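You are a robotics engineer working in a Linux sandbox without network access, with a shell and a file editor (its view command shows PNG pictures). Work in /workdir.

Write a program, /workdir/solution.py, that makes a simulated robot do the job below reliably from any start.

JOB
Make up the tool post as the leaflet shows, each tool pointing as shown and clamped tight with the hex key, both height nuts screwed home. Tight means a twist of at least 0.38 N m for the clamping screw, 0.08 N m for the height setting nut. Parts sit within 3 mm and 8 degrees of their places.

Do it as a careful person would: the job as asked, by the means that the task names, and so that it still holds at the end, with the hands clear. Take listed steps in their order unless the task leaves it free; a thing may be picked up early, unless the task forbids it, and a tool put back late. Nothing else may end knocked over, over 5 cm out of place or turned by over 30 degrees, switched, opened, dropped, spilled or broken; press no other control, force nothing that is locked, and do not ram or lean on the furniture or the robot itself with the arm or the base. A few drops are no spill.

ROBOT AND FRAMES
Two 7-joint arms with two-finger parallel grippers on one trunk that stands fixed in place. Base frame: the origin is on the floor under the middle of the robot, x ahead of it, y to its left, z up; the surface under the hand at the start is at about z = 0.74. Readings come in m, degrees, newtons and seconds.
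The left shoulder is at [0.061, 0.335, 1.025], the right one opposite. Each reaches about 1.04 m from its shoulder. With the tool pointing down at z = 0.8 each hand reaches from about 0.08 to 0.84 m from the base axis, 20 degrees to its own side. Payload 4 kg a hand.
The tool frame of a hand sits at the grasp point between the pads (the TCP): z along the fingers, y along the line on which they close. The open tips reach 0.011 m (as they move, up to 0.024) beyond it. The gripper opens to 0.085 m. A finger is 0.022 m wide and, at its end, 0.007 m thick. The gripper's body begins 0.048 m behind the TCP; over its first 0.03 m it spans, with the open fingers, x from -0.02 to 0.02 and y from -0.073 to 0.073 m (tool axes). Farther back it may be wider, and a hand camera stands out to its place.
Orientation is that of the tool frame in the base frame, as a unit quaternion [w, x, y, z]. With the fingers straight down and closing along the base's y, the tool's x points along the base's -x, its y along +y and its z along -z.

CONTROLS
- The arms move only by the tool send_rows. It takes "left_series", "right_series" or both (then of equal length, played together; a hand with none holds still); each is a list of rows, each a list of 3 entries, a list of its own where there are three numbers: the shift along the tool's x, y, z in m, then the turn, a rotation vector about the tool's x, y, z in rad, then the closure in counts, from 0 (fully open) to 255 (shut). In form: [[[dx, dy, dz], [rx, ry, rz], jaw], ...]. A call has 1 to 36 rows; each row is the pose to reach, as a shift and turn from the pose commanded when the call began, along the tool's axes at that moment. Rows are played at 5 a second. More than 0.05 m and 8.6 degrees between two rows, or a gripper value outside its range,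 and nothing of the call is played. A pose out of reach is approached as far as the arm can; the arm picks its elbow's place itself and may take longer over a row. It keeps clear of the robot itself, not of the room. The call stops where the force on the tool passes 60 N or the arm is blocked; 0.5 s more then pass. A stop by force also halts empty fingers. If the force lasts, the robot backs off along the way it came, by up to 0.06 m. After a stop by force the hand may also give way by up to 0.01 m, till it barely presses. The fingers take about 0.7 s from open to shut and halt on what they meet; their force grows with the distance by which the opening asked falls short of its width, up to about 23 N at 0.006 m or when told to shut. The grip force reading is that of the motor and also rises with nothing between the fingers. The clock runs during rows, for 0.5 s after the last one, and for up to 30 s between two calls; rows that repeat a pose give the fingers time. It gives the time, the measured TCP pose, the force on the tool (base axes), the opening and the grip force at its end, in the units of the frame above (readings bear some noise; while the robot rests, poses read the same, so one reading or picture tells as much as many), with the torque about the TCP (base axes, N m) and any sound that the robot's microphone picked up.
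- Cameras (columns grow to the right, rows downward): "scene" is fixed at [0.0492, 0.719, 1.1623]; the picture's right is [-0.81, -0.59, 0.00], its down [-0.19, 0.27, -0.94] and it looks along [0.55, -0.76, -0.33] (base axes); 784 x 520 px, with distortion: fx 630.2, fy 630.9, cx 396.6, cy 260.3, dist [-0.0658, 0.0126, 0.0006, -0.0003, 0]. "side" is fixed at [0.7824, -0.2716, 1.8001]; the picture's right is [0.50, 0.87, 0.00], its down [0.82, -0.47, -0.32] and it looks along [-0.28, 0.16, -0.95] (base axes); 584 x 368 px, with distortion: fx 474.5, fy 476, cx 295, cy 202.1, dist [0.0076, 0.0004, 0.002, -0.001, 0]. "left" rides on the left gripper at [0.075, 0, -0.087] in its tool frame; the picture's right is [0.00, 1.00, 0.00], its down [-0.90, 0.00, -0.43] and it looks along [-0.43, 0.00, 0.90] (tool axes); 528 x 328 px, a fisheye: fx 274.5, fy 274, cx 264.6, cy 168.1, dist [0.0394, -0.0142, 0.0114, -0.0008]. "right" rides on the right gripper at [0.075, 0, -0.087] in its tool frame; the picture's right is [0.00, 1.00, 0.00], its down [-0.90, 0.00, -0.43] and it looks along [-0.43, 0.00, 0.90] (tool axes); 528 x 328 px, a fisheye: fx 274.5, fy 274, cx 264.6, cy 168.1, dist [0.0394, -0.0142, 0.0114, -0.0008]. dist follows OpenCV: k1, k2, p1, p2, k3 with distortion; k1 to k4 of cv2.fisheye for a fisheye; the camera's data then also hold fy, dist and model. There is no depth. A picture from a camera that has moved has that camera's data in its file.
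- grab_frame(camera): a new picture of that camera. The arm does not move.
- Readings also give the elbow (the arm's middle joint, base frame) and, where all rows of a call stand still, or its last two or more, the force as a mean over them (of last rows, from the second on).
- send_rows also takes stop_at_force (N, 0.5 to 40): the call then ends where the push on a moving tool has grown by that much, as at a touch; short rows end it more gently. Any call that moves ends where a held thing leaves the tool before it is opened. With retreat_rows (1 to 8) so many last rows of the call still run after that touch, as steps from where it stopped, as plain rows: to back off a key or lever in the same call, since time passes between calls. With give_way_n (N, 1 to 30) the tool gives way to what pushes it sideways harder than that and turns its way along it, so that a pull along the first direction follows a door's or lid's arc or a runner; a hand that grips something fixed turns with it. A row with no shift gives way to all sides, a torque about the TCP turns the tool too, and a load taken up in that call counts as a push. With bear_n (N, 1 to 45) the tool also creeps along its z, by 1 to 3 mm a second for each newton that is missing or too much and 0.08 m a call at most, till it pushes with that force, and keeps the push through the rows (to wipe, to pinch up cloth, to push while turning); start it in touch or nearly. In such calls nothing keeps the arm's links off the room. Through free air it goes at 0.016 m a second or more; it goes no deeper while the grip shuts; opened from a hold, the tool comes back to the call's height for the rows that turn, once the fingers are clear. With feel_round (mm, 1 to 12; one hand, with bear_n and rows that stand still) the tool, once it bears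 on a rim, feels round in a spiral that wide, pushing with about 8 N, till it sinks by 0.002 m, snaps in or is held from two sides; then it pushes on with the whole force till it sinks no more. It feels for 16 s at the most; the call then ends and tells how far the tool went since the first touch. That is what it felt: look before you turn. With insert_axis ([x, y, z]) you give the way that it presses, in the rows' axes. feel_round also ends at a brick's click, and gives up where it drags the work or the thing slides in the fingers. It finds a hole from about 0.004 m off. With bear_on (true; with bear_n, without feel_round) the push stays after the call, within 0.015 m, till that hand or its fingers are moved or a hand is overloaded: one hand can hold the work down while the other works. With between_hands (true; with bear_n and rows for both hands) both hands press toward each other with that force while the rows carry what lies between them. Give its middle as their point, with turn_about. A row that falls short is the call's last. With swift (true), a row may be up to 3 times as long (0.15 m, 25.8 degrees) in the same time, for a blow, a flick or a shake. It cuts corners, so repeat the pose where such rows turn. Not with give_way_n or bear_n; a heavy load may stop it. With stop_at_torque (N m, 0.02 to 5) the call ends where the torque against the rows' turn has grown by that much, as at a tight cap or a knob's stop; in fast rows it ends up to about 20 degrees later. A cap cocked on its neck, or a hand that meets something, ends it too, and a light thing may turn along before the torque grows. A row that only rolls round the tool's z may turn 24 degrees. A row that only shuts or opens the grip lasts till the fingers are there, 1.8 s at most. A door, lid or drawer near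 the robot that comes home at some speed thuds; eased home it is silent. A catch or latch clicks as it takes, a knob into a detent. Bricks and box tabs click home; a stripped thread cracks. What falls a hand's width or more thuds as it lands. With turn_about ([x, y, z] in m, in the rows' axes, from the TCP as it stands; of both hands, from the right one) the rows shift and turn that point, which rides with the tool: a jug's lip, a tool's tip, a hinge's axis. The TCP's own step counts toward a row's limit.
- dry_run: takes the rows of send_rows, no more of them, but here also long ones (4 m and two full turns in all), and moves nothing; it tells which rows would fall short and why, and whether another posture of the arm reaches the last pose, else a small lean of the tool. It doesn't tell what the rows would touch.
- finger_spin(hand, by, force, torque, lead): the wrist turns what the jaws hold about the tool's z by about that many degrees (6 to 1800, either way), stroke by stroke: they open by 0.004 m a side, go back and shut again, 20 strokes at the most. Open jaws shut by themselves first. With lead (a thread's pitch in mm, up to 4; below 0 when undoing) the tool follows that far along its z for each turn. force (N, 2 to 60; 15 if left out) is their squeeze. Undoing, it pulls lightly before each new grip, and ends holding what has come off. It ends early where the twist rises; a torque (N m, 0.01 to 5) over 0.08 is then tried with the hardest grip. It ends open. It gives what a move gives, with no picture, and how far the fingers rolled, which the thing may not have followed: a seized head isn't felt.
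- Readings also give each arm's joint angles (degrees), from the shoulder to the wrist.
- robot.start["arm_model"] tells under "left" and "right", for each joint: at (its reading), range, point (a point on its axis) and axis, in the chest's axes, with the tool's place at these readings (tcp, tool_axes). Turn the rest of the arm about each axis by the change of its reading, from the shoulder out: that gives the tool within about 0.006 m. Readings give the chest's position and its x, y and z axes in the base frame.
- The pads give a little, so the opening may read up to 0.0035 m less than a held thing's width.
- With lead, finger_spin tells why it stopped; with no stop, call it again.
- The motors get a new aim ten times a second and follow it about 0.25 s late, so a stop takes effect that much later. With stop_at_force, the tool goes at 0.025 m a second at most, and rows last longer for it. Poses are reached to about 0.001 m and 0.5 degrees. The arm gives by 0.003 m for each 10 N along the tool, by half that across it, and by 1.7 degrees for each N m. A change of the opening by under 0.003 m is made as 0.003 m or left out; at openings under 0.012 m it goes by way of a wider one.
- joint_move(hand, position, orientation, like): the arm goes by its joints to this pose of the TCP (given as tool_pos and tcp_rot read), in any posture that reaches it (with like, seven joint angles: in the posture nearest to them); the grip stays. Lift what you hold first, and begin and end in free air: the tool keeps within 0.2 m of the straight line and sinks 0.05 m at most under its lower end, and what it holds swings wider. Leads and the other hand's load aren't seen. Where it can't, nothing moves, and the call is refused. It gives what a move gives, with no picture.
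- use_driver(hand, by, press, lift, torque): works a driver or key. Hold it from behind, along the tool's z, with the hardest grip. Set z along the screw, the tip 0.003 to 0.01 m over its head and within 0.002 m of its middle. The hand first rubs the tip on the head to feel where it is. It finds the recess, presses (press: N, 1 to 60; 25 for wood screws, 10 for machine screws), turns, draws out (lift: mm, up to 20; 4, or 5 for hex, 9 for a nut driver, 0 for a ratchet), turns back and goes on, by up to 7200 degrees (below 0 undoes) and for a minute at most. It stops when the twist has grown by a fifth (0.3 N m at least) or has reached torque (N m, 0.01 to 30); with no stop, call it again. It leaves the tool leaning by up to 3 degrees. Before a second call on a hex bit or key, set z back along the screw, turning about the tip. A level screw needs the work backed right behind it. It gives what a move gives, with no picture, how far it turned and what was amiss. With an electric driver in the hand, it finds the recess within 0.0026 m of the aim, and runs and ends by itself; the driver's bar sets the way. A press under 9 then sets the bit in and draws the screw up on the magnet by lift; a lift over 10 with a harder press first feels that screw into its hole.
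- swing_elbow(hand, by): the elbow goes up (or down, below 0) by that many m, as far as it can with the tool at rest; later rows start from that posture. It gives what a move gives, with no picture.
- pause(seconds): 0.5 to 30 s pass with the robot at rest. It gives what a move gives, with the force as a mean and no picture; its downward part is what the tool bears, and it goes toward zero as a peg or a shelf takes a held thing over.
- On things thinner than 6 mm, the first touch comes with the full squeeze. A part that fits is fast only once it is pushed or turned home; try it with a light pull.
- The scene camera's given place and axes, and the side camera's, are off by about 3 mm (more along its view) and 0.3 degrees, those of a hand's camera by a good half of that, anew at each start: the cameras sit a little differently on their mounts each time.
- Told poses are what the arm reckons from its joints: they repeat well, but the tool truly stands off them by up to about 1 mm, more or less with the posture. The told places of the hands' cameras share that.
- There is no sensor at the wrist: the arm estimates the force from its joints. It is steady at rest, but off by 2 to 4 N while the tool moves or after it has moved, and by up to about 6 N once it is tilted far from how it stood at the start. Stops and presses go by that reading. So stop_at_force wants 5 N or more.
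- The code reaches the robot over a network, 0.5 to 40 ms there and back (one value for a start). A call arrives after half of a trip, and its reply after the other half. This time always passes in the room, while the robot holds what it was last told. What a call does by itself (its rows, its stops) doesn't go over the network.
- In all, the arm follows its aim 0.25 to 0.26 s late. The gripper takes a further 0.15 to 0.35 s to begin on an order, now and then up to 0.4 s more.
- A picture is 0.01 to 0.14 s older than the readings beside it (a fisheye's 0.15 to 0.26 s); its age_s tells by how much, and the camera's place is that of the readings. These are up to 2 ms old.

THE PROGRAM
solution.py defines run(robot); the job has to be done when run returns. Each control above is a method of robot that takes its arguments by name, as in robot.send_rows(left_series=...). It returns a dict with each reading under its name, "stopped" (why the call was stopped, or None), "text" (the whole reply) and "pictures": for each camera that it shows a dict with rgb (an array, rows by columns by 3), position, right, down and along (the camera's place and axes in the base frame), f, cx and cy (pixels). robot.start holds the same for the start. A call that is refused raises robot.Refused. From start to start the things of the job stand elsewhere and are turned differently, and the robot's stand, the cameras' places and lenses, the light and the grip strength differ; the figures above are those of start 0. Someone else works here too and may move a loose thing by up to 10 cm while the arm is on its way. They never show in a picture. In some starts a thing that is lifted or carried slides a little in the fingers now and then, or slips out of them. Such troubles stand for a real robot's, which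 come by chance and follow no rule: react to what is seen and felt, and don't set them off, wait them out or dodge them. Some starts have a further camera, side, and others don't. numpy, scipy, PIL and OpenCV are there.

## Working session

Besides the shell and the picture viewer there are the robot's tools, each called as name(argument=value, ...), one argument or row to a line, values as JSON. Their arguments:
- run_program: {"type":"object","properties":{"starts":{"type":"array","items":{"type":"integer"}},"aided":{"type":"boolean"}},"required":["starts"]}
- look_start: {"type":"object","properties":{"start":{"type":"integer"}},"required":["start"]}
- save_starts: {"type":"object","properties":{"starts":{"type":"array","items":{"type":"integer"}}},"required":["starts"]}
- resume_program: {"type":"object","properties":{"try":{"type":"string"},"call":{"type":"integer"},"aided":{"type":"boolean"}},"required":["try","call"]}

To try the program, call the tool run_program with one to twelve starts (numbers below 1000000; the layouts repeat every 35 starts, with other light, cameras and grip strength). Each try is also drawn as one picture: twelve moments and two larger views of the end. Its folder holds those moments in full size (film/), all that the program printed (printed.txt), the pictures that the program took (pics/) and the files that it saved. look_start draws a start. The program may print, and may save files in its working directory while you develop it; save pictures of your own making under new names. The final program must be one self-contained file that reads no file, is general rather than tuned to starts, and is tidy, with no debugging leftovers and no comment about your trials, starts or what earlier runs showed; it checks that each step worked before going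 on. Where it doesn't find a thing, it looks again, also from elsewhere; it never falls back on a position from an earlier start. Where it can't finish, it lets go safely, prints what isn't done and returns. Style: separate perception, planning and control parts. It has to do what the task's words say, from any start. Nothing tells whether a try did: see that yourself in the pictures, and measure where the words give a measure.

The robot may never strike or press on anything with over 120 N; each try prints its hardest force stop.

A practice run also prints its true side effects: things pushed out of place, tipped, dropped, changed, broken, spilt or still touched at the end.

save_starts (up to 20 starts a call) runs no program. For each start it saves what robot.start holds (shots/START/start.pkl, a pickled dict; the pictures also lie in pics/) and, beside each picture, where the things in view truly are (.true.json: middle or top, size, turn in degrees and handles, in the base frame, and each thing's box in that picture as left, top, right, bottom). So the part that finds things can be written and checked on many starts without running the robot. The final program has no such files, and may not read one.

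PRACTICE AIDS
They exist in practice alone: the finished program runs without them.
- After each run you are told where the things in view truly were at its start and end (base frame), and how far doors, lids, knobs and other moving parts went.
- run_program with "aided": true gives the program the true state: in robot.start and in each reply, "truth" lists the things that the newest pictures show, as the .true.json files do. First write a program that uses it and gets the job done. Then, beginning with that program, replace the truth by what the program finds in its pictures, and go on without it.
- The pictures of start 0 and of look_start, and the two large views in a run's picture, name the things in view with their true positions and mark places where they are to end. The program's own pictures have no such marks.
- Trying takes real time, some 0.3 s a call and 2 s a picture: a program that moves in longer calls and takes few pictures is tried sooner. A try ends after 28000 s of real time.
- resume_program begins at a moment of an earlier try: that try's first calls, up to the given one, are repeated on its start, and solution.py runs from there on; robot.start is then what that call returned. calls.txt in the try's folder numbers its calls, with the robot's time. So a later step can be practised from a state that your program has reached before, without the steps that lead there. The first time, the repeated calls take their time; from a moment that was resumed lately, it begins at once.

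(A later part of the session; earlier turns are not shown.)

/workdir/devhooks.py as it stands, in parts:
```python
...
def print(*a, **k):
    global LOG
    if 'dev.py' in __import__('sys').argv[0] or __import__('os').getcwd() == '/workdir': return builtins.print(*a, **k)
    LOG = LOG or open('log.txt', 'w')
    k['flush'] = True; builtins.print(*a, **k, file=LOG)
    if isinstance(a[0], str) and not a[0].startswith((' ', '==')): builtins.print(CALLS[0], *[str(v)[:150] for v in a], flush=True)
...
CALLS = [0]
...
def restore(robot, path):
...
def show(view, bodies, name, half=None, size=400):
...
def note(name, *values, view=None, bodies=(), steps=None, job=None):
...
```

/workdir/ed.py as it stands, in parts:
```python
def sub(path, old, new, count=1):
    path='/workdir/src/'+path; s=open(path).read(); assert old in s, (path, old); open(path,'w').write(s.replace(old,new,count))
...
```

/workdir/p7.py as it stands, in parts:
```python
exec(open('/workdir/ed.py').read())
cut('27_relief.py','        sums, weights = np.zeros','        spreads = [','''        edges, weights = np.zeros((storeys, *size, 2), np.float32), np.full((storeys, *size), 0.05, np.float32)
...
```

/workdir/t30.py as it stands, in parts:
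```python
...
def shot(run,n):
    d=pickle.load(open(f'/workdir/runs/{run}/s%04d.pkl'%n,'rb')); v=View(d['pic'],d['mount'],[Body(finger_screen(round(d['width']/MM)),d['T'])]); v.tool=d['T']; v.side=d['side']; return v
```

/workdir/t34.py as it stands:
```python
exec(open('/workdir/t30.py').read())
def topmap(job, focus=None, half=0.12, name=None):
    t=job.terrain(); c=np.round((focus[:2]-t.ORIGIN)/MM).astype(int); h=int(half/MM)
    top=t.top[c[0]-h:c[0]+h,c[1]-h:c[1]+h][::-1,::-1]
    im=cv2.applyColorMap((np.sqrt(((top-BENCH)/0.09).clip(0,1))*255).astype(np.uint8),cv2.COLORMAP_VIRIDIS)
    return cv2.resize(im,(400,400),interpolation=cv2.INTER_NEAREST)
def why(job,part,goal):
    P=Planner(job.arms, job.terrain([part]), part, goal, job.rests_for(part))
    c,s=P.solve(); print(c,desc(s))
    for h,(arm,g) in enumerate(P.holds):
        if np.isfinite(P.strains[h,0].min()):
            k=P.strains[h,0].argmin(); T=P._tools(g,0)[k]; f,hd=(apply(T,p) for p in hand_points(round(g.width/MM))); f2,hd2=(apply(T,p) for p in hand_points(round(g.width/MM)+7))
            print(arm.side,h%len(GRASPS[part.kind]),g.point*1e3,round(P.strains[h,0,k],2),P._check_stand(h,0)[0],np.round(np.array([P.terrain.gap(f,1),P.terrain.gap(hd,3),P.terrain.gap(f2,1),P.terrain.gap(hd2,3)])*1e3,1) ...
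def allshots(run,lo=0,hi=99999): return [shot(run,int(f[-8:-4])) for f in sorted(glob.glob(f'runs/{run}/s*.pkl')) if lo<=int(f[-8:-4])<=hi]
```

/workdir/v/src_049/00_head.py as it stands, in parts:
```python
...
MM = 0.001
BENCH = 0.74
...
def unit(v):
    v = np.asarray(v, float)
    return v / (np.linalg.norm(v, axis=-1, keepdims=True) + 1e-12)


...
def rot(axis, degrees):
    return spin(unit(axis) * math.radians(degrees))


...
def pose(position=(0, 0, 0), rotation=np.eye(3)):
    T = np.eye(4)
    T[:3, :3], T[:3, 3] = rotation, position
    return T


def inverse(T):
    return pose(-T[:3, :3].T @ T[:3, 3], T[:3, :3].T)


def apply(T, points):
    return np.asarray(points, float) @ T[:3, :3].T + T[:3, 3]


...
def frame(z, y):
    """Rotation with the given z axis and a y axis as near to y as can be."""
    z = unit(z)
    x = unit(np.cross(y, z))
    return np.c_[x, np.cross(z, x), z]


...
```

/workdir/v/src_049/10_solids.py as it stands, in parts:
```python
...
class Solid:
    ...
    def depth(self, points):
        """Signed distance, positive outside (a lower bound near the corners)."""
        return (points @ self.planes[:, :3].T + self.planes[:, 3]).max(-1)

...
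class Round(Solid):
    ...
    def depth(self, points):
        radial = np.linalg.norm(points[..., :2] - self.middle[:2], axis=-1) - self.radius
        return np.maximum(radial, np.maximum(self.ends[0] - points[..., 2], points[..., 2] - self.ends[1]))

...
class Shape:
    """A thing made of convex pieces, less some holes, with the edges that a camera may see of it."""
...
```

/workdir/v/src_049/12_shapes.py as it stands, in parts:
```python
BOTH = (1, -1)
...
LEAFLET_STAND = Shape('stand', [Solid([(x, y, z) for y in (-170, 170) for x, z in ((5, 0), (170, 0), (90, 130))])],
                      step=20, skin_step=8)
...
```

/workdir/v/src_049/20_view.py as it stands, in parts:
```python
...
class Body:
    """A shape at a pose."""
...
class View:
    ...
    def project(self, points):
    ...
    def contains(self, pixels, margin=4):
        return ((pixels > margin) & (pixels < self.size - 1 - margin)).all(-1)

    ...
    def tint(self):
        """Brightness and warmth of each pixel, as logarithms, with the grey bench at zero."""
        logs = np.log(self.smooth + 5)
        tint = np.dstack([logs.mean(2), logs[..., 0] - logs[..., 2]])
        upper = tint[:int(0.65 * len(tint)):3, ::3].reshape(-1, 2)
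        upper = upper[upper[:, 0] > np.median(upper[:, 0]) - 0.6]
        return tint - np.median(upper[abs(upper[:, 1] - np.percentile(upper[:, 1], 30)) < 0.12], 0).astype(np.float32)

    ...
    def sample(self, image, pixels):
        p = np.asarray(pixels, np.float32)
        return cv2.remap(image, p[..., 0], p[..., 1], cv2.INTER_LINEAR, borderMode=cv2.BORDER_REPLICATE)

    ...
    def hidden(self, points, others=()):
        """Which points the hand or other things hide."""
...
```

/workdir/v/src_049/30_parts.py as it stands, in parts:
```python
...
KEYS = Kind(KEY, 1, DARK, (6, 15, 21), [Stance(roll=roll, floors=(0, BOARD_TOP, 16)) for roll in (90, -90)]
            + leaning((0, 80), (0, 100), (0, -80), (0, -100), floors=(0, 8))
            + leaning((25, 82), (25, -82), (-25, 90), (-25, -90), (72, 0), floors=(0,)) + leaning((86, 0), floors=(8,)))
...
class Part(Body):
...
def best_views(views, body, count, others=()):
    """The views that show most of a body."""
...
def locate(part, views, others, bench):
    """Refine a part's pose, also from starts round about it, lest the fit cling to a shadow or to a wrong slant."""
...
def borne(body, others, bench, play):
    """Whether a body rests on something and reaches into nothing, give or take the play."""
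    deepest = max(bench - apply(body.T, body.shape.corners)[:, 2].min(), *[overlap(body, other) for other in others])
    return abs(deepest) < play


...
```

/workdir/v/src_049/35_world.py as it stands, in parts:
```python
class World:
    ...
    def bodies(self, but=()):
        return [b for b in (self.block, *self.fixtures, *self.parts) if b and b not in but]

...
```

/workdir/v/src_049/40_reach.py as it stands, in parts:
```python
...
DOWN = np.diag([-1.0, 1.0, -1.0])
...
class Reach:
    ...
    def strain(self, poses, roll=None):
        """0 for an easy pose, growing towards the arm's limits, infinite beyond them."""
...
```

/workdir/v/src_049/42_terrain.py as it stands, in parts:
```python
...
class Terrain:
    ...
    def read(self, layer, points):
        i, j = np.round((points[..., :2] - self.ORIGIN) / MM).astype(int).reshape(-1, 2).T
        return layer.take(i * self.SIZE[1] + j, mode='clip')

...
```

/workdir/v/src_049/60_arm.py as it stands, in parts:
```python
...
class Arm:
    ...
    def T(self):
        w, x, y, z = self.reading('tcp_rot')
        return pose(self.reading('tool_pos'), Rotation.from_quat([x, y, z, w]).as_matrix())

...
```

View /workdir/v/a.png

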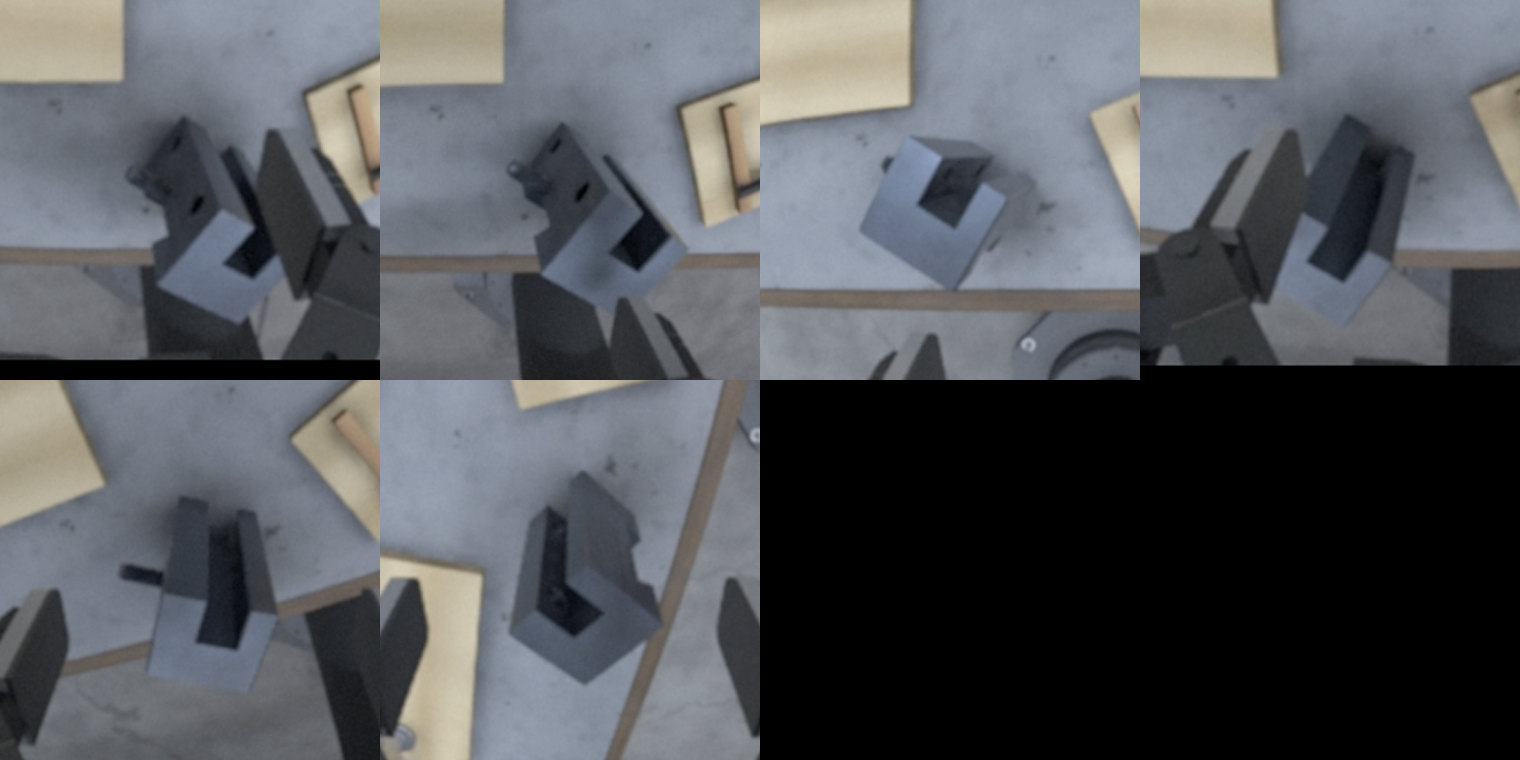

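```bash
cd /workdir && cat src/40_reach.py; sed -n 1,54p src/12_shapes.py; sed -n 125,250p src/20_view.py; cat > t75.py <<'EOF'
exec(open('/workdir/t34.py').read())
job=restore(None,'049_start11/c1141'); w=job.world; arm=job.arms[0]
for tilt in (0,15,30,45,60,75):
    ds=np.arange(0.6,1.1,0.005); out=[]
    for yaw in (0,90,180):
        s=arm.reach.strain([pose([0.061+d,0.335,0.795],rot(Y,-tilt)@rot(Z,yaw)@DOWN) for d in ds]); out.append((round(ds[np.isfinite(s)].max(initial=0),3), round(ds[s<1].max(initial=0),3)))
    print(tilt,out)
print(w.leaflet.T, w.block.T[:3,3])
print(apply(inverse(w.leaflet.T), np.array([[0.852,0.291,0.757],[0.846,0.268,0.741],[0.891,0.273,0.742],[0.836,0.265,0.742]])))
ims=[]
for n in (1231,1260,1284):
    v=shot('049_start11',n); im=v.rgb[:,:,::-1].copy()
    for b in (w.leaflet,Body(LEAFLET_STAND,w.leaflet.T)):
        for p in v.project(apply(b.T,b.shape.edge_points)): cv2.circle(im,tuple(np.round(p).astype(int).tolist()),1,(0,0,255),-1)
    for x in np.arange(0,0.31,0.05):
        for y in (0.15,0.2,0.25): cv2.circle(im,tuple(np.round(v.project(apply(w.leaflet.T,np.array([x,y,0])))).astype(int).tolist()),2,(0,255,0),-1)
    ims.append(im)
cv2.imwrite('v/a.png',np.hstack(ims))
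EOF
python3 t75.py
```

```text
# ======================================================================================================
# Planning
# ======================================================================================================

DOWN = np.diag([-1.0, 1.0, -1.0])
CAMERA = pose([0.075, 0, -0.087], frame([-0.43, 0, 0.903], [-0.903, 0, -0.43]))


class Reach:
    """What an arm can reach with its elbow up."""

    def __init__(self, model, chest):
        points, tool_z = np.array(model['point']), np.array(model['tool_axes'][2])
        self.shoulder = chest + points[1]
        self.upper, self.fore = np.linalg.norm(points[3] - points[1]), np.linalg.norm(points[5] - points[3])
        self.hand = np.linalg.norm(np.array(model['tcp']) - points[5])
        self.roll_sign = np.sign(np.dot(model['axis'][6], tool_z))

    def posture(self, poses):
        """Distance from shoulder to wrist, bend of the wrist and roll of the last joint, for poses of the tool."""
        T = np.asarray(poses)
        z = T[..., :3, 2]
        span = T[..., :3, 3] - self.hand * z - self.shoulder
        length = np.linalg.norm(span, axis=-1, keepdims=True)
        along = span / length
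        a = (self.upper ** 2 - self.fore ** 2 + length ** 2) / (2 * length)
        elbow = a * along + np.sqrt((self.upper ** 2 - a ** 2).clip(0)) * unit(Z - along * along[..., 2:])
        forearm = unit(span - elbow)
        hinge = np.cross(z, forearm)
        bend = np.degrees(np.arccos((forearm * z).sum(-1).clip(-1, 1)))
        roll = np.degrees(np.arctan2((hinge * T[..., :3, 0]).sum(-1), (hinge * T[..., :3, 1]).sum(-1)))
        return length[..., 0], bend, roll

    def slack(self, poses):
        """How much farther the arm could stretch."""
        return self.upper + self.fore - self.posture(poses)[0]

    def strain(self, poses, roll=None):
        """0 for an easy pose, growing towards the arm's limits, infinite beyond them."""
        length, bend, own_roll = self.posture(poses)
        roll = own_roll if roll is None else roll
        slack = self.upper + self.fore - length
        nearness = np.array([(0.06 - slack) / 0.052, (0.45 - length) / 0.13, (bend - 95) / 17, (52 - bend) / 22,
                             (abs(roll) - 110) / 58]).clip(0)
        return np.where(nearness.max(0) > 1, np.inf, (nearness ** 2).sum(0))

    def line(self, start, goal, roll, step=0.045, turn=8.0):
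        """Poses on a straight way, rolling the way round that the last joint (now at `roll`) allows."""
        leans = [swing(-Z, T[:3, 2]) for T in (start, goal)]
        yaws = [heading(-(spin(-lean) @ T[:3, 0])) for lean, T in zip(leans, (start, goal))]
        short = wrap(yaws[1] - yaws[0])
        best = None
        for by in (short, short - math.copysign(360, short)):
            sweep = abs(by) + math.degrees(np.linalg.norm(leans[1] - leans[0]))
            n = max(1, math.ceil(np.linalg.norm(goal[:3, 3] - start[:3, 3]) / step), math.ceil(sweep / turn))
            poses = [pose(start[:3, 3] + t * (goal - start)[:3, 3],
                          spin(leans[0] + t * (leans[1] - leans[0])) @ rot(Z, yaws[0] + t * by) @ DOWN)
                     for t in np.arange(n + 1) / n]
            rolls = np.unwrap(np.r_[roll, self.posture(poses)[2]], period=360)[1:]
            if best is None or abs(rolls[-1]) < abs(best[1][-1]):
                best = poses[1:], rolls[1:]
            if abs(rolls[-1]) < 180:
                break
        return best


def camera_pose(target, azimuth, dip, distance):
    """Tool pose whose camera looks at the target, facing that azimuth and dipped so far below the level."""
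    along = rot(Z, azimuth) @ rot(Y, dip)
    return pose(np.asarray(target) - distance * along[:, 0], frame(along[:, 0], along[:, 2])) @ inverse(CAMERA)


BOTH = (1, -1)
BLOCK_TOP, HOLDER_HEIGHT, BOARD_TOP = 76, 37.5, 9

# The block: x runs along the tools, the dovetails are at +y and -y, z = 0 is the bench.
BLOCK = Shape('block', [
    prism([(a * x, b * y) for a in BOTH for b in BOTH for x, y in ((60, 80), (55, 85))], 0, 14),
    box(-37.7, 37.7, -69.8, 69.8, 14, 30), box(-41.9, 41.9, -41.9, 41.9, 30, BLOCK_TOP), hexagon(14.8, BLOCK_TOP, 83),
    *[prism([(-16.4, s * 41.9), (16.4, s * 41.9), (22.5, s * 50.9), (-22.5, s * 50.9)], 30, BLOCK_TOP) for s in BOTH]],
    [*[Round(15, 56, BLOCK_TOP, 0, s * 21) for s in BOTH],
     *[box(-8.3, 8.3, s * 30, s * 50.9, 45.7, 62.3) for s in BOTH]], step=3, skin_step=4)

# The holder: the groove is at -x, the slot for the tool at +x.
STUD_X, HOLE_X, HOLE_Y, SLOT_FLOOR = -4, 8.5, 26, 8.7
HOLDER = Shape('holder', [
    box(-8.4, 0, -42, 42, 0, HOLDER_HEIGHT), box(0, 17.5, -42, 42, 0, SLOT_FLOOR),
    box(0, 17.5, -42, 42, 23.7, HOLDER_HEIGHT), Round(7.3, HOLDER_HEIGHT, 55, STUD_X),
    *[prism([(-17.5, s * 17.6), (-8.4, s * 23.5), (-8.4, s * 42), (-17.5, s * 42)], 0, HOLDER_HEIGHT) for s in BOTH]],
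    [Round(8.5, 30, HOLDER_HEIGHT, HOLE_X, s * HOLE_Y) for s in BOTH], step=2)

# The tool: its point is at +x, with the gold insert on top.
TOOL = Shape('tool', [box(-54, 43.7, -5.9, 5.9, 0, 12), prism([(43.7, -5.9), (43.7, 5.9), (52.5, 0)], 0, 12),
                      prism([(43.7, -4.9), (43.7, 4.9), (54, 0)], 12, 13)], step=2, middle=(0, 0, 6))
TOOL_ENDS = Shape('ends', TOOL.solids, [box(-51.5, 36, -9, 9, -3, 16)], step=1.2, middle=(0, 0, 6))    # outside its holder
TOOL_TIPS = Shape('tips', TOOL.solids, [box(-50, 41, -9, 9, -3, 16)], step=1.2, middle=(0, 0, 6))
INSERT = np.array([(x, side * 0.45 * (54 - x), 13) for x in (45.5, 47.5, 49.5, 51.5) for side in (0, 1, -1)]) * MM
PLUNGER = Shape('plunger', [box(-9.9, 9.9, -7.9, 7.9, 0, 15.9)])
PLUNGER_FACE = np.array([(-9.9, y, z) for y in (-3, 0, 3) for z in (5, 8, 11)]) * MM
SPINDLE = Shape('spindle', [Round(13.9, 0.4, 28), Round(21.4, 28, 31.6), hexagon(13.9, 31.6, 43.7)])
SPINDLE_TOP = Shape('top', [hexagon(13.9, 43.5, 43.7)], step=0.8)
SCREW = Shape('screw', [Round(7, 0.3, 20), Round(12.7, 20, 28)], [Round(6.6, 24, 28)], step=1.2)
SCREW_TOP = Shape('top', [Round(12.9, 27.9, 28)], step=0.8)
NUT = Shape('nut', [Round(29.5, 0, 4), Round(15.3, 4, 19.2), Round(21.8, 19.2, 31)], [Round(9.4, 0, 31)])


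def hex_bar(*stations):
    """Pieces of a hexagonal bar that lies in the x-z plane, through stations (x, z, its direction there)."""
    rings = [[(x - r * math.sin(math.radians(a)), y, z + r * math.cos(math.radians(a))) for r, y in polygon(6, 6.9)]
             for x, z, a in stations]
    return [Solid(a + b) for a, b in zip(rings, rings[1:])]


# The hex key: the long arm runs up z from its tip, the short arm along +x.
KEY = Shape('key', hex_bar((0, 0, 90), (0, 82.3, 90), (1.3, 87, 60), (4.7, 90.4, 30), (9.4, 91.7, 0), (32.7, 91.7, 0)),
            step=2, skin_step=2.5, middle=(0, 0, 55))
REST = Shape('rest', [box(-65, 65, -35, 35, 0, 8), *[box(x - 4, x + 4, -30, 30, 8, 16) for x in (-42.3, 42.3)]],
             step=3, skin_step=4)

SOCKETS = ((-50, 24, 39, 15), (5, 16.5, 31, 8.4), (55, 16.5, 31, 8.4))    # y, diameter, top, bore
SOCKET_X, SOCKET_FLOOR = -25, 11


def board_shape(side):
    cradles = [box(x - 4, x + 4, side * (20 + y0), side * (20 + y1), z0, z1) for x in (30, 90)
               for y0, y1, z0, z1 in ((-11.3, 11.3, BOARD_TOP, 16), (-11.3, -6.5, 16, 19.5), (6.5, 11.3, 16, 19.5))]
                    hidden[near] = body.hides(points[near], self.eye)
        return hidden


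class Trace:
    """The visible edges of a body in one view, and the picture's edges found across each of their points."""

    def __init__(self, body, view, reach, others=()):
        points, tangents = body.shape.edges(apply(inverse(body.T), view.eye))
        points, tangents = apply(body.T, points), tangents @ body.T[:3, :3].T
        pixels, slopes = view.linearise(points)
        along = np.einsum('nij,nj->ni', slopes, tangents)
        length = np.linalg.norm(along, axis=1) * body.shape.step
        keep = view.contains(pixels) & (length > 0.2 * body.shape.step * np.linalg.norm(slopes[:, 0], axis=1))
        keep[keep] = ~view.hidden(points[keep], others)
        self.points, self.pixels, self.length = points[keep], pixels[keep], length[keep]
        along = unit(along[keep])
        self.normals = np.c_[-along[:, 1], along[:, 0]]
        self.slopes = np.einsum('ni,nij->nj', self.normals, slopes[keep])
        self.offsets, self.strengths = np.zeros((2, len(self.points), 3))
        if len(self.points):
            self._search(view, along, reach)

    def _search(self, view, along, reach):
        steps = np.arange(-math.ceil(reach) - 1.5, math.ceil(reach) + 2, 0.5)
        line = self.pixels[:, None] + steps[:, None] * self.normals[:, None]
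        before, at, after = (view.sample(view.smooth, line + k * along[:, None]) for k in (-1.2, 0, 1.2))
        profile = (before + at + after) / 3
        across = np.linalg.norm(profile[:, 2:] - profile[:, :-2], axis=2)
        lengthwise = np.linalg.norm(after - before, axis=2)[:, 1:-1] / 2.4
        contrast = (across - lengthwise) / np.sqrt(profile[:, 1:-1].mean(2) + 20)
        a, b, c = across[:, :-2], across[:, 1:-1], across[:, 2:]
        peaks = np.where((b >= a) & (b > c), contrast[:, 1:-1].clip(0), 0)
        places = steps[2:-2] + 0.25 * (a - c) / np.minimum(a - 2 * b + c, -1e-6)
        best = np.argsort(-peaks, axis=1)[:, :3]
        strength = np.take_along_axis(peaks, best, 1)
        self.offsets = np.take_along_axis(places, best, 1).clip(-50, 50)
        self.strengths = strength ** 2 / (strength ** 2 + view.faint ** 2)

    def pull(self, moved, sigma):
        """For points that have moved so far across their edges: where the picture wants each, and how firmly."""
        share = self.strengths * np.exp(-0.5 * ((self.offsets - moved[:, None]) / sigma) ** 2)
        total = share.sum(1)
        return (share * self.offsets).sum(1) / (total + 1e-9), total / (total + 0.25) * np.minimum(self.length, 3) / 3

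    def match(self, sigma=0.7):
        """How well each point sits on an edge of the picture, from 0 to 1."""
        return (self.strengths * np.exp(-0.5 * (self.offsets / sigma) ** 2)).max(1)


class Freedom:
    """Up to six unknowns of a fit: a shift and a turn along the axes of the frame `where`, with their spreads."""

    def __init__(self, where, shift_mm, turn_degrees):
        self.where = where
        self.spread = np.r_[np.broadcast_to(shift_mm, 3) * MM, np.radians(np.broadcast_to(turn_degrees, 3))] + 1e-7
        self.value = np.zeros(6)

    @property
    def local(self):
        return pose(self.value[:3], spin(self.value[3:]))

    def motion(self, where=None):
        where = self.where if where is None else where
        return where @ self.local @ inverse(where)

    def slopes(self, trace, where):
        arm = trace.points - apply(where, self.value[:3])
        return np.c_[trace.slopes @ where[:3, :3], np.cross(arm, trace.slopes) @ where[:3, :3]]


class Link:
    """A body seen in a view, with the freedoms that move the body and those that move the camera on its mount."""

    def __init__(self, body, view, body_moves=(), camera_moves=(), others=()):
        self.body, self.view, self.others = body, view, others
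        self.body_moves, self.camera_moves = body_moves, camera_moves
        self.body_start, self.view_start = body.T, view.T

    def update(self):
        self.body.T, self.view.T = self.body_start, self.view_start
        for freedom in self.body_moves:
            self.body.T = freedom.motion() @ self.body.T
        for freedom in self.camera_moves:
            self.view.T = freedom.motion(self.frame_of(freedom)) @ self.view.T

    def frame_of(self, freedom):
        return self.view_start if freedom.where is None else freedom.where


EDGE_NOISE = 0.6    # pixels


def adjust(links, reaches=(5, 3, 2, 1.5)):
    """Move bodies and cameras until the edges of the shapes lie on those in the pictures. Gives the covariance."""
    freedoms = list({id(f): f for link in links for f in [*link.body_moves, *link.camera_moves]}.values())
    column = {id(f): slice(6 * i, 6 * i + 6) for i, f in enumerate(freedoms)}
    spread = np.concatenate([f.spread for f in freedoms])
    for reach in reaches:
        traces, rows = [], []
        for link in links:
            trace = Trace(link.body, link.view, reach, link.others)
            J = np.zeros((len(trace.points), len(spread)))
            for f in link.body_moves:
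                J[:, column[id(f)]] += f.slopes(trace, f.where)
            for f in link.camera_moves:
                J[:, column[id(f)]] -= f.slopes(trace, link.frame_of(f))
            traces.append(trace)
            rows.append(J * spread)
        start = np.concatenate([f.value for f in freedoms]) / spread
        step = np.zeros(len(spread))
        for sigma in np.geomspace(reach * 0.6, max(reach * 0.3, 0.6), 5):
            H, g = np.eye(len(spread)), -start
            for trace, J in zip(traces, rows):
                target, weight = trace.pull(J @ step, sigma)
                weighted = J.T * weight / max(sigma, EDGE_NOISE) ** 2
                H, g = H + weighted @ J, g + weighted @ target
            step = np.linalg.solve(H, g)
        for f in freedoms:
            f.value = f.value + (step * spread)[column[id(f)]]
        for link in links:
            link.update()
    return np.linalg.inv(H) * np.outer(spread, spread)


0 [(np.float64(0.0), np.float64(0.0)), (np.float64(0.715), np.float64(0.715)), (np.float64(0.715), np.float64(0.715))]
15 [(np.float64(0.0), np.float64(0.0)), (np.float64(0.8), np.float64(0.8)), (np.float64(0.8), np.float64(0.8))]
30 [(np.float64(0.0), np.float64(0.0)), (np.float64(0.875), np.float64(0.875)), (np.float64(0.875), np.float64(0.875))]
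45 [(np.float64(0.0), np.float64(0.0)), (np.float64(0.94), np.float64(0.0)), (np.float64(0.94), np.float64(0.0))]
60 [(np.float64(0.79), np.float64(0.79)), (np.float64(0.79), np.float64(0.79)), (np.float64(0.0), np.float64(0.0))]
75 [(np.float64(0.93), np.float64(0.93)), (np.float64(0.93), np.float64(0.93)), (np.float64(0.0), np.float64(0.0))]
[[ 0.99 -0.15 -0.    0.77]
 [ 0.15  0.99  0.    0.03]
 [ 0.   -0.    1.    0.74]
 [ 0.    0.    0.    1.  ]] [0.65 0.03 0.74]
[[0.12 0.24 0.02]
 [0.11 0.22 0.  ]
 [0.15 0.22 0.  ]
 [0.1  0.22 0.  ]]Traceback (most recent call last):
  File "/workdir/t75.py", line 12, in <module>
    v=shot('049_start11',n); im=v.rgb[:,:,::-1].copy()
  File "<string>", line 5, in shot
FileNotFoundError: [Errno 2] No such file or directory: '/workdir/runs/049_start11/s1260.pkl'
```

View /workdir/v/a.png

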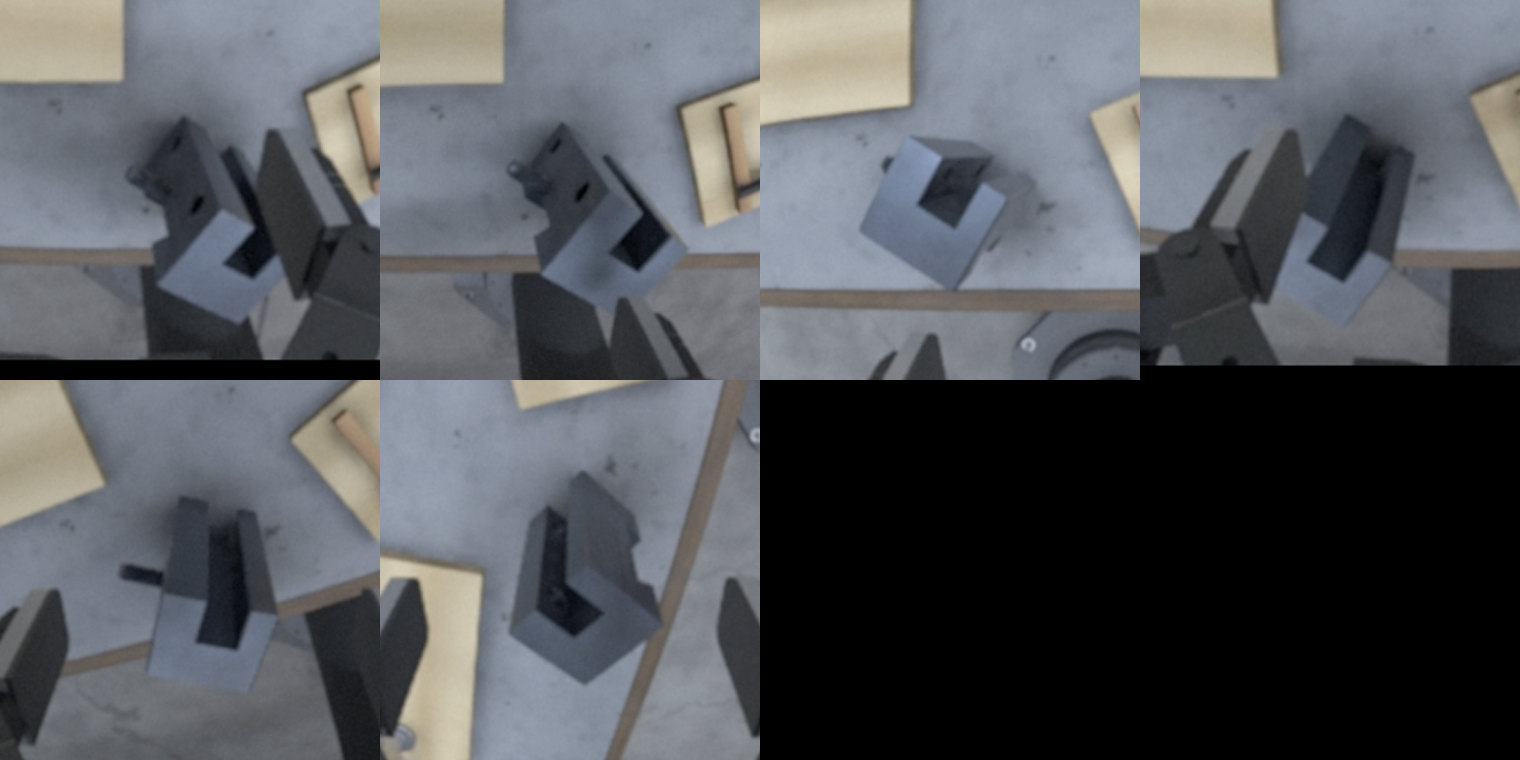

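```bash
cd /workdir && sed -i 's/(1231,1260,1284)/(1231,1235,1284)/' t75.py && python3 t75.py | tail -1
```

```text
 [0.1  0.22 0.  ]]
```

View /workdir/v/a.png

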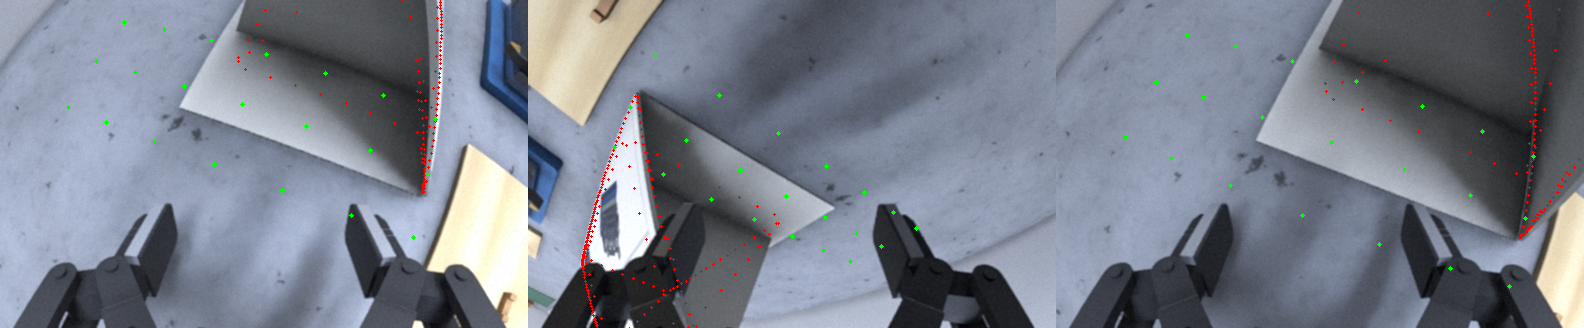

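```bash
cd /workdir && sed -n 1,100p src/00_head.py; grep -n "key is not\|no key" runs/04[178]_*/log.txt | awk -F: '{print $1}' | uniq -c; for r in 048_start1 048_start19 047_start18; do grep -n "found\|inspect key" runs/$r/log.txt | grep -i "key" | cut -c1-170 | head -12; done
```

```text
"""Make up the quick-change tool post as its leaflet shows.

Sections: geometry, shapes of the things, perception, planning, control, and the job itself.
Lengths are in metres (the shape tables in millimetres), angles in degrees, poses are 4 x 4 matrices.
"""
import collections
import functools
import itertools
import math

import cv2
import numpy as np
from scipy.sparse import csgraph
from scipy.spatial import ConvexHull, cKDTree
from scipy.spatial.transform import Rotation

# ======================================================================================================
# Geometry
# ======================================================================================================

MM = 0.001
BENCH = 0.74
X, Y, Z = np.eye(3)


def unit(v):
    v = np.asarray(v, float)
    return v / (np.linalg.norm(v, axis=-1, keepdims=True) + 1e-12)


def spin(vector):
    """Rotation matrix of a rotation vector in radians."""
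    return cv2.Rodrigues(np.array(vector, float))[0]


def rotvec(matrix):
    return Rotation.from_matrix(matrix).as_rotvec()


def rot(axis, degrees):
    return spin(unit(axis) * math.radians(degrees))


def swing(a, b):
    """Rotation vector of the shortest turn from direction a to direction b."""
    c = np.cross(a, b)
    return unit(c) * math.atan2(np.linalg.norm(c), np.dot(a, b))


def angle(a, b):
    return math.degrees(math.acos(np.clip(unit(a) @ unit(b), -1, 1)))


def wrap(degrees):
    return (degrees + 180) % 360 - 180


def pose(position=(0, 0, 0), rotation=np.eye(3)):
    T = np.eye(4)
    T[:3, :3], T[:3, 3] = rotation, position
    return T


def inverse(T):
    return pose(-T[:3, :3].T @ T[:3, 3], T[:3, :3].T)


def apply(T, points):
    return np.asarray(points, float) @ T[:3, :3].T + T[:3, 3]


def shifted(T, shift):
    return pose(T[:3, 3] + shift, T[:3, :3])


def turned(T, rotation, about):
    """The pose T after a turn about a fixed point."""
    return pose(about + rotation @ (T[:3, 3] - about), rotation @ T[:3, :3])


def frame(z, y):
    """Rotation with the given z axis and a y axis as near to y as can be."""
    z = unit(z)
    x = unit(np.cross(y, z))
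    return np.c_[x, np.cross(z, x), z]


def between(point, low, high):
    """Whether a point lies between two corners, as seen from above."""
    return (low[:2] < point[:2]).all() and (point[:2] < high[:2]).all()


def heading(v):
    return math.degrees(math.atan2(v[1], v[0]))


def level(degrees):
    return rot(Z, degrees) @ X


      5 runs/041_start1/log.txt
      4 runs/047_start18/log.txt
      6 runs/048_start1/log.txt
      4 runs/048_start19/log.txt
250:   620 inspect key [0.02 0.05 0.27] 0.88 TRUE [11.52 -0.62  0.08] yaw -111.0 -21 tilt 0 90.0 
329:   779 found [('key', array([520.31,   8.41, 743.1 ]), np.float64(0.87))] {} 
331:   786 inspect key [ 0.27 -0.12 -0.11] 0.8 TRUE [-11.13  -1.29  -0.  ] yaw -70.0 -160 tilt 180 90.0 
413:   936 found [('key', array([ 563.67, -136.86,  742.47]), np.float64(0.87))] {} 
415:   943 inspect key [-0.04 -0.08  0.48] 0.87 TRUE [-0.03 -7.81  0.05] yaw 133.0 -137 tilt 0 90.0 
424:   976 found [('key', array([ 526.67, -169.01,  742.52]), np.float64(0.82))] {} 
426:   983 inspect key [-0.06  0.19  0.4 ] 0.83 TRUE [ 0.34 -0.02  0.08] yaw -179.0 91 tilt 180 90.1 
431:   1009 found [('key', array([ 531.68, -165.36,  742.78]), np.float64(0.84))] {} 
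433:   1016 inspect key [-0.19  0.01  0.16] 0.86 TRUE [0.48 0.55 0.05] yaw -179.0 92 tilt 180 90.1 
438:   1046 found [('key', array([ 574.36, -140.73,  742.9 ]), np.float64(0.83))] {} 
440:   1055 inspect key [-0.32  0.41  0.08] 0.78 TRUE [ 0.   -0.35  0.01] yaw -178.0 92 tilt 180 90.0 
447:   1072 inspect key [-0.01  2.41 -0.01] 0.9 TRUE [ 0.76 -0.46  0.01] yaw -179.0 91 tilt 180 90.0 
182:   456 found [('holder', array([662.98, 482.84, 767.98]), np.float64(0.69)), ('key', array([522.31,  72.37, 759.26]), np.float64(0.81)), ('screw', array([ 695.24, -24
636:   856 inspect key [-0.4   0.21 -0.22] 0.82 TRUE [-0.52 -0.01 -0.04] yaw -90.0 0 tilt 0 90.0 
1030:   1137 found [('key', array([615.15, -14.9 , 756.33]), np.float64(0.54))] {} 
1037:   1144 inspect key [-3.1   6.93  0.59] 0.49 TRUE [ 2.72 10.56 -9.7 ] yaw 113.0 -160 tilt 67 72.6 
1057:   1161 inspect key [-1.76  5.03  0.52] 0.55 TRUE [  5.17   4.31 -11.4 ] yaw 113.0 -159 tilt 67 73.1 
1077:   1178 inspect key [ 5.06  1.87 -2.98] 0.27 TRUE [ 3.77  0.7  -8.79] yaw 129.0 -152 tilt 69 72.8 
1094:   1198 found [] {'key': 1} 
1130:   1249 found [('key', array([ 955.36, -108.31,  742.79]), np.float64(0.49))] {} 
1137:   1256 inspect key [-2.01 -0.28  0.2 ] 0.28 
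1148:   1269 found [] {'key': 1} 
1187:   1323 found [] {'key': 1} 
1225:   1376 found [] {'key': 1} 
250:   624 inspect key [ 0.49 -0.16 -0.33] 0.86 TRUE [ 4.47 -0.15  0.01] yaw -95.0 -6 tilt 0 90.0 
343:   798 found [('key', array([506.76, 137.95, 749.17]), np.float64(0.74))] {} 
345:   805 inspect key [ 0.54 -1.79  0.87] 0.56 TRUE [ -0.52   7.57 -11.72] yaw -148.0 118 tilt 153 82.0 
349:   825 found [('key', array([507.42, 136.16, 751.51]), np.float64(0.79))] {} 
351:   832 inspect key [ 0.12 -0.1   0.16] 0.82 TRUE [ 1.    7.66 -5.45] yaw -148.0 126 tilt 153 81.4 
355:   852 found [('key', array([507.43, 136.09, 751.58]), np.float64(0.79))] {} 
357:   859 inspect key [-0.04 -0.04  0.08] 0.82 TRUE [ 1.14  7.67 -5.45] yaw -148.0 126 tilt 153 81.3 
361:   879 found [('key', array([507.5 , 136.  , 751.46]), np.float64(0.79))] {} 
363:   886 inspect key [-0.09  0.02  0.45] 0.82 TRUE [ 1.11  7.7  -5.6 ] yaw -148.0 126 tilt 153 81.4 
370:   902 inspect key [ 1.27 -0.49  0.  ] 0.71 TRUE [ 0.52  8.41 -5.54] yaw -150.0 124 tilt 153 81.5 
```

```bash
cd /workdir && cat > src/32_key.py <<'EOF'


class DarkLines:
    """A grid in space that tells where the views agree on a dark line as thin as the key."""

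    CELL = 2.5 * MM

    def __init__(self, views, others, low, high):
        self.low = low
        points = np.stack(np.meshgrid(*map(np.arange, low, high, [self.CELL] * 3), indexing='ij'), -1)
        darks = [self._darkness(view, points) for view in views]
        likely = sum(darks) > 1.2
        spots, seen = points[likely], []
        for view in views:
            seen.append(view.contains(view.project(spots)) & ~view.hidden(spots, others))
        worth = sum(dark[likely] * clear for dark, clear in zip(darks, seen)) / (sum(seen) + 0.7)
        for body in others:
            near = np.linalg.norm(spots - body.middle, axis=1) < body.shape.radius + 0.002
            worth[near] *= body.depth(spots[near]) > 0.0012
        self.worth = np.zeros(likely.shape, np.float32)
        self.worth[likely] = worth
        self.peaks = spots[np.argsort(-worth)[:800]]

    @staticmethod
    def _darkness(view, points):
        size = int(0.02 * view.focal[0] / np.linalg.norm(view.eye - points.mean((0, 1, 2)))) | 1
        disc = cv2.getStructuringElement(cv2.MORPH_ELLIPSE, (size, size))
        lines = np.clip(cv2.morphologyEx(view.tint[..., 0], cv2.MORPH_BLACKHAT, disc) / 0.6, 0, 1)
        pixels = view.project(points).reshape(len(points), -1, 2)
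        return (view.sample(cv2.GaussianBlur(lines, (0, 0), size / 16), pixels) * view.contains(pixels)).reshape(points.shape[:3])

    def at(self, points):
        return ndimage.map_coordinates(self.worth, np.moveaxis((points - self.low) / self.CELL, -1, 0), order=1)

    def bars(self, length, count):
        """The darkest straight stretches of a length, well apart: the middle and the direction of each."""
        pairs = self.peaks[np.random.default_rng(0).integers(len(self.peaks), size=(6000, 2))]
        pairs = pairs[abs(np.linalg.norm(pairs[:, 1] - pairs[:, 0], axis=1) - 0.6 * length) < 0.4 * length]
        ways = unit(pairs[:, 1] - pairs[:, 0])
        lines = pairs.mean(1)[:, None] + np.linspace(-length, length, 61)[:, None] * ways[:, None]
        scores = ndimage.uniform_filter1d(self.at(lines), 30, mode='constant')
        middles, scores = lines[np.arange(len(lines)), scores.argmax(1)], scores.max(1)
        while count and scores.any():
            k, count = scores.argmax(), count - 1
            yield middles[k], ways[k]
            scores[(np.linalg.norm(np.cross(middles - middles[k], ways[k]), axis=1) < 0.005) & (abs(ways @ ways[k]) > 0.98)] = 0


def find_key(views, others, bench, near):
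    """The key, however it lies or leans about a point; None if the views do not show it."""
    lines = DarkLines(views, others, np.r_[near[:2] - 0.16, bench], np.r_[near[:2] + 0.16, bench + 0.13])
    fits = []
    for middle, way in lines.bars(0.084, 6) if len(lines.peaks) else ():
        for sign in BOTH:
            poses = [pose(middle, frame(sign * way, [3, 5, 7])) @ pose(-slide * MM * Z, rot(Z, roll))
                     for slide in range(12, 75, 3) for roll in range(0, 360, 10)]
            scores = lines.at(np.array([apply(T, KEY_LINE) for T in poses])).mean(1)
            fits.append((scores.max(), Part(KEYS, poses[scores.argmax()])))
    keys = [key for _, key in sorted(fits, key=lambda fit: -fit[0])[:5]]
    for key in keys:
        key.views = best_views(views, key, 5, others)
        locate(key, key.views, others, bench)
    note('key fits', [(round(s, 2), round(k.match, 2), round(k.evidence)) for s, k in sorted(fits, key=lambda fit: -fit[0])[:5]])
    keys = [key for key in keys if key.match > KEYS.seen and borne(key, others, bench, 0.004)]
    return max(keys, key=lambda key: key.match, default=None)
EOF
python3 - <<'EOF'
exec(open('/workdir/ed.py').read())
sub('00_head.py', "from scipy.sparse import csgraph", "from scipy import ndimage\nfrom scipy.sparse import csgraph")
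sub('12_shapes.py', "REST = Shape('rest'", """KEY_LINE = np.array([*[(0, 0, z) for z in range(3, 84, 4)], (1.3, 0, 87), (4.7, 0, 90.4),
                     *[(x, 0, 91.7) for x in range(9, 32, 2)]]) * MM
REST = Shape('rest'""")
EOF
./f.sh 6; cat > t76.py <<'EOF'
exec(open('/workdir/t34.py').read())
cases=[('049_start11/c1141',1141,1159),('049_start11/c1141',1141,1176),('049_start12/c0738',738,756),('049_start15/c0899',899,919),('048_start19/c1153',1119,1137),('048_start19/c1170',1179,1198),('047_start18/c0833',833,852),('049_start22/c0744',744,777),('049_start21/c1285',1285,1305)]
ims=[]
for st,lo,hi in cases:
    job=restore(None,st); w=job.world; views=allshots(st.split('/')[0],lo,hi)
    part=next(p for p in w.parts if p.kind is KEYS); others=w.bodies([part]); t=time.process_time()
    key=find_key(views,others,BENCH,part.middle)
    print(st,len(views),part.middle*1e3,key and (key.middle*1e3,round(key.match,2)),round(time.process_time()-t,1))
    if key:
        for v in key.views[:2]: show(v,[key],'t',size=300); ims.append(cv2.imread('o%04d_t.jpg'%CALLS[0])); os.remove('o%04d_t.jpg'%CALLS[0])
while len(ims)%6: ims.append(ims[0]*0)
cv2.imwrite('v/a.png',np.vstack([np.hstack(ims[i:i+6]) for i in range(0,len(ims),6)]))
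EOF
python3 t76.py; rm -f o*.jpg
```

```text
3182 solution.py
   1141 key fits [(np.float32(0.79), np.float64(0.74), 0), (np.float32(0.7), np.float64(0.74), 0), (np.float32(0.65), np.float64(0.74), 0), (np.float32(0.64), np.float64(0.67), 0), (np.float32(0.63), np.float64(0.4), 0)] 
049_start11/c1141 6 [592.14 -34.98 872.7 ] (array([602.14, -27.03, 791.87]), np.float64(0.74)) 11.3
   1141 key fits [(np.float32(0.84), np.float64(0.74), 0), (np.float32(0.74), np.float64(0.74), 0), (np.float32(0.72), np.float64(0.79), 0), (np.float32(0.72), np.float64(0.71), 0), (np.float32(0.7), np.float64(0.89), 0)] 
049_start11/c1141 11 [592.14 -34.98 872.7 ] (array([602.15, -27.03, 791.87]), np.float64(0.74)) 25.6
   738 key fits [(np.float32(0.73), np.float64(0.82), 0), (np.float32(0.72), np.float64(0.55), 0), (np.float32(0.72), np.float64(0.53), 0), (np.float32(0.7), np.float64(0.58), 0), (np.float32(0.69), np.float64(0.72), 0)] 
049_start12/c0738 6 [478.57  -7.64 881.96] (array([562.58, 105.16, 743.05]), np.float64(0.82)) 12.6
   899 key fits [(np.float32(0.75), np.float64(0.57), 0), (np.float32(0.74), np.float64(0.79), 0), (np.float32(0.74), np.float64(0.74), 0), (np.float32(0.74), np.float64(0.88), 0), (np.float32(0.73), np.float64(0.8), 0)] 
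049_start15/c0899 6 [594.98 -30.13 871.3 ] (array([464.47, -41.86, 742.99]), np.float64(0.88)) 11.7
   1153 key fits [(np.float32(0.7), np.float64(0.65), 0), (np.float32(0.68), np.float64(0.62), 0), (np.float32(0.68), np.float64(0.58), 0), (np.float32(0.68), np.float64(0.58), 0), (np.float32(0.64), np.float64(0.54), 0)] 
048_start19/c1153 6 [611.29  -6.74 757.83] (array([638.98,   3.78, 785.43]), np.float64(0.65)) 17.9
   1170 key fits [(np.float32(0.64), np.float64(0.6), 0), (np.float32(0.62), np.float64(0.66), 0), (np.float32(0.57), np.float64(0.61), 0), (np.float32(0.54), np.float64(0.48), 0), (np.float32(0.54), np.float64(0.56), 0)] 
048_start19/c1170 5 [609.62  -1.1  758.64] (array([641.41,   2.32, 793.84]), np.float64(0.66)) 14.7
   833 key fits [(np.float32(0.82), np.float64(0.78), 0), (np.float32(0.82), np.float64(0.77), 0), (np.float32(0.81), np.float64(0.78), 0), (np.float32(0.77), np.float64(0.77), 0), (np.float32(0.75), np.float64(0.65), 0)] 
047_start18/c0833 6 [507.54 136.06 751.67] (array([507.5 , 136.08, 751.92]), np.float64(0.78)) 8.7
   744 key fits [(np.float32(0.67), np.float64(0.57), 0), (np.float32(0.66), np.float64(0.55), 0), (np.float32(0.66), np.float64(0.84), 0), (np.float32(0.66), np.float64(0.68), 0), (np.float32(0.65), np.float64(0.75), 0)] 
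049_start22/c0744 11 [549.98 -16.42 847.38] (array([629.31, -11.79, 763.53]), np.float64(0.75)) 28.1
   1285 key fits [(np.float32(0.79), np.float64(0.78), 0), (np.float32(0.76), np.float64(0.78), 0), (np.float32(0.72), np.float64(0.78), 0), (np.float32(0.67), np.float64(0.67), 0), (np.float32(0.67), np.float64(0.67), 0)] 
049_start21/c1285 6 [600.82 -26.51 914.44] (array([593.25, -45.32, 743.03]), np.float64(0.78)) 10.4
```

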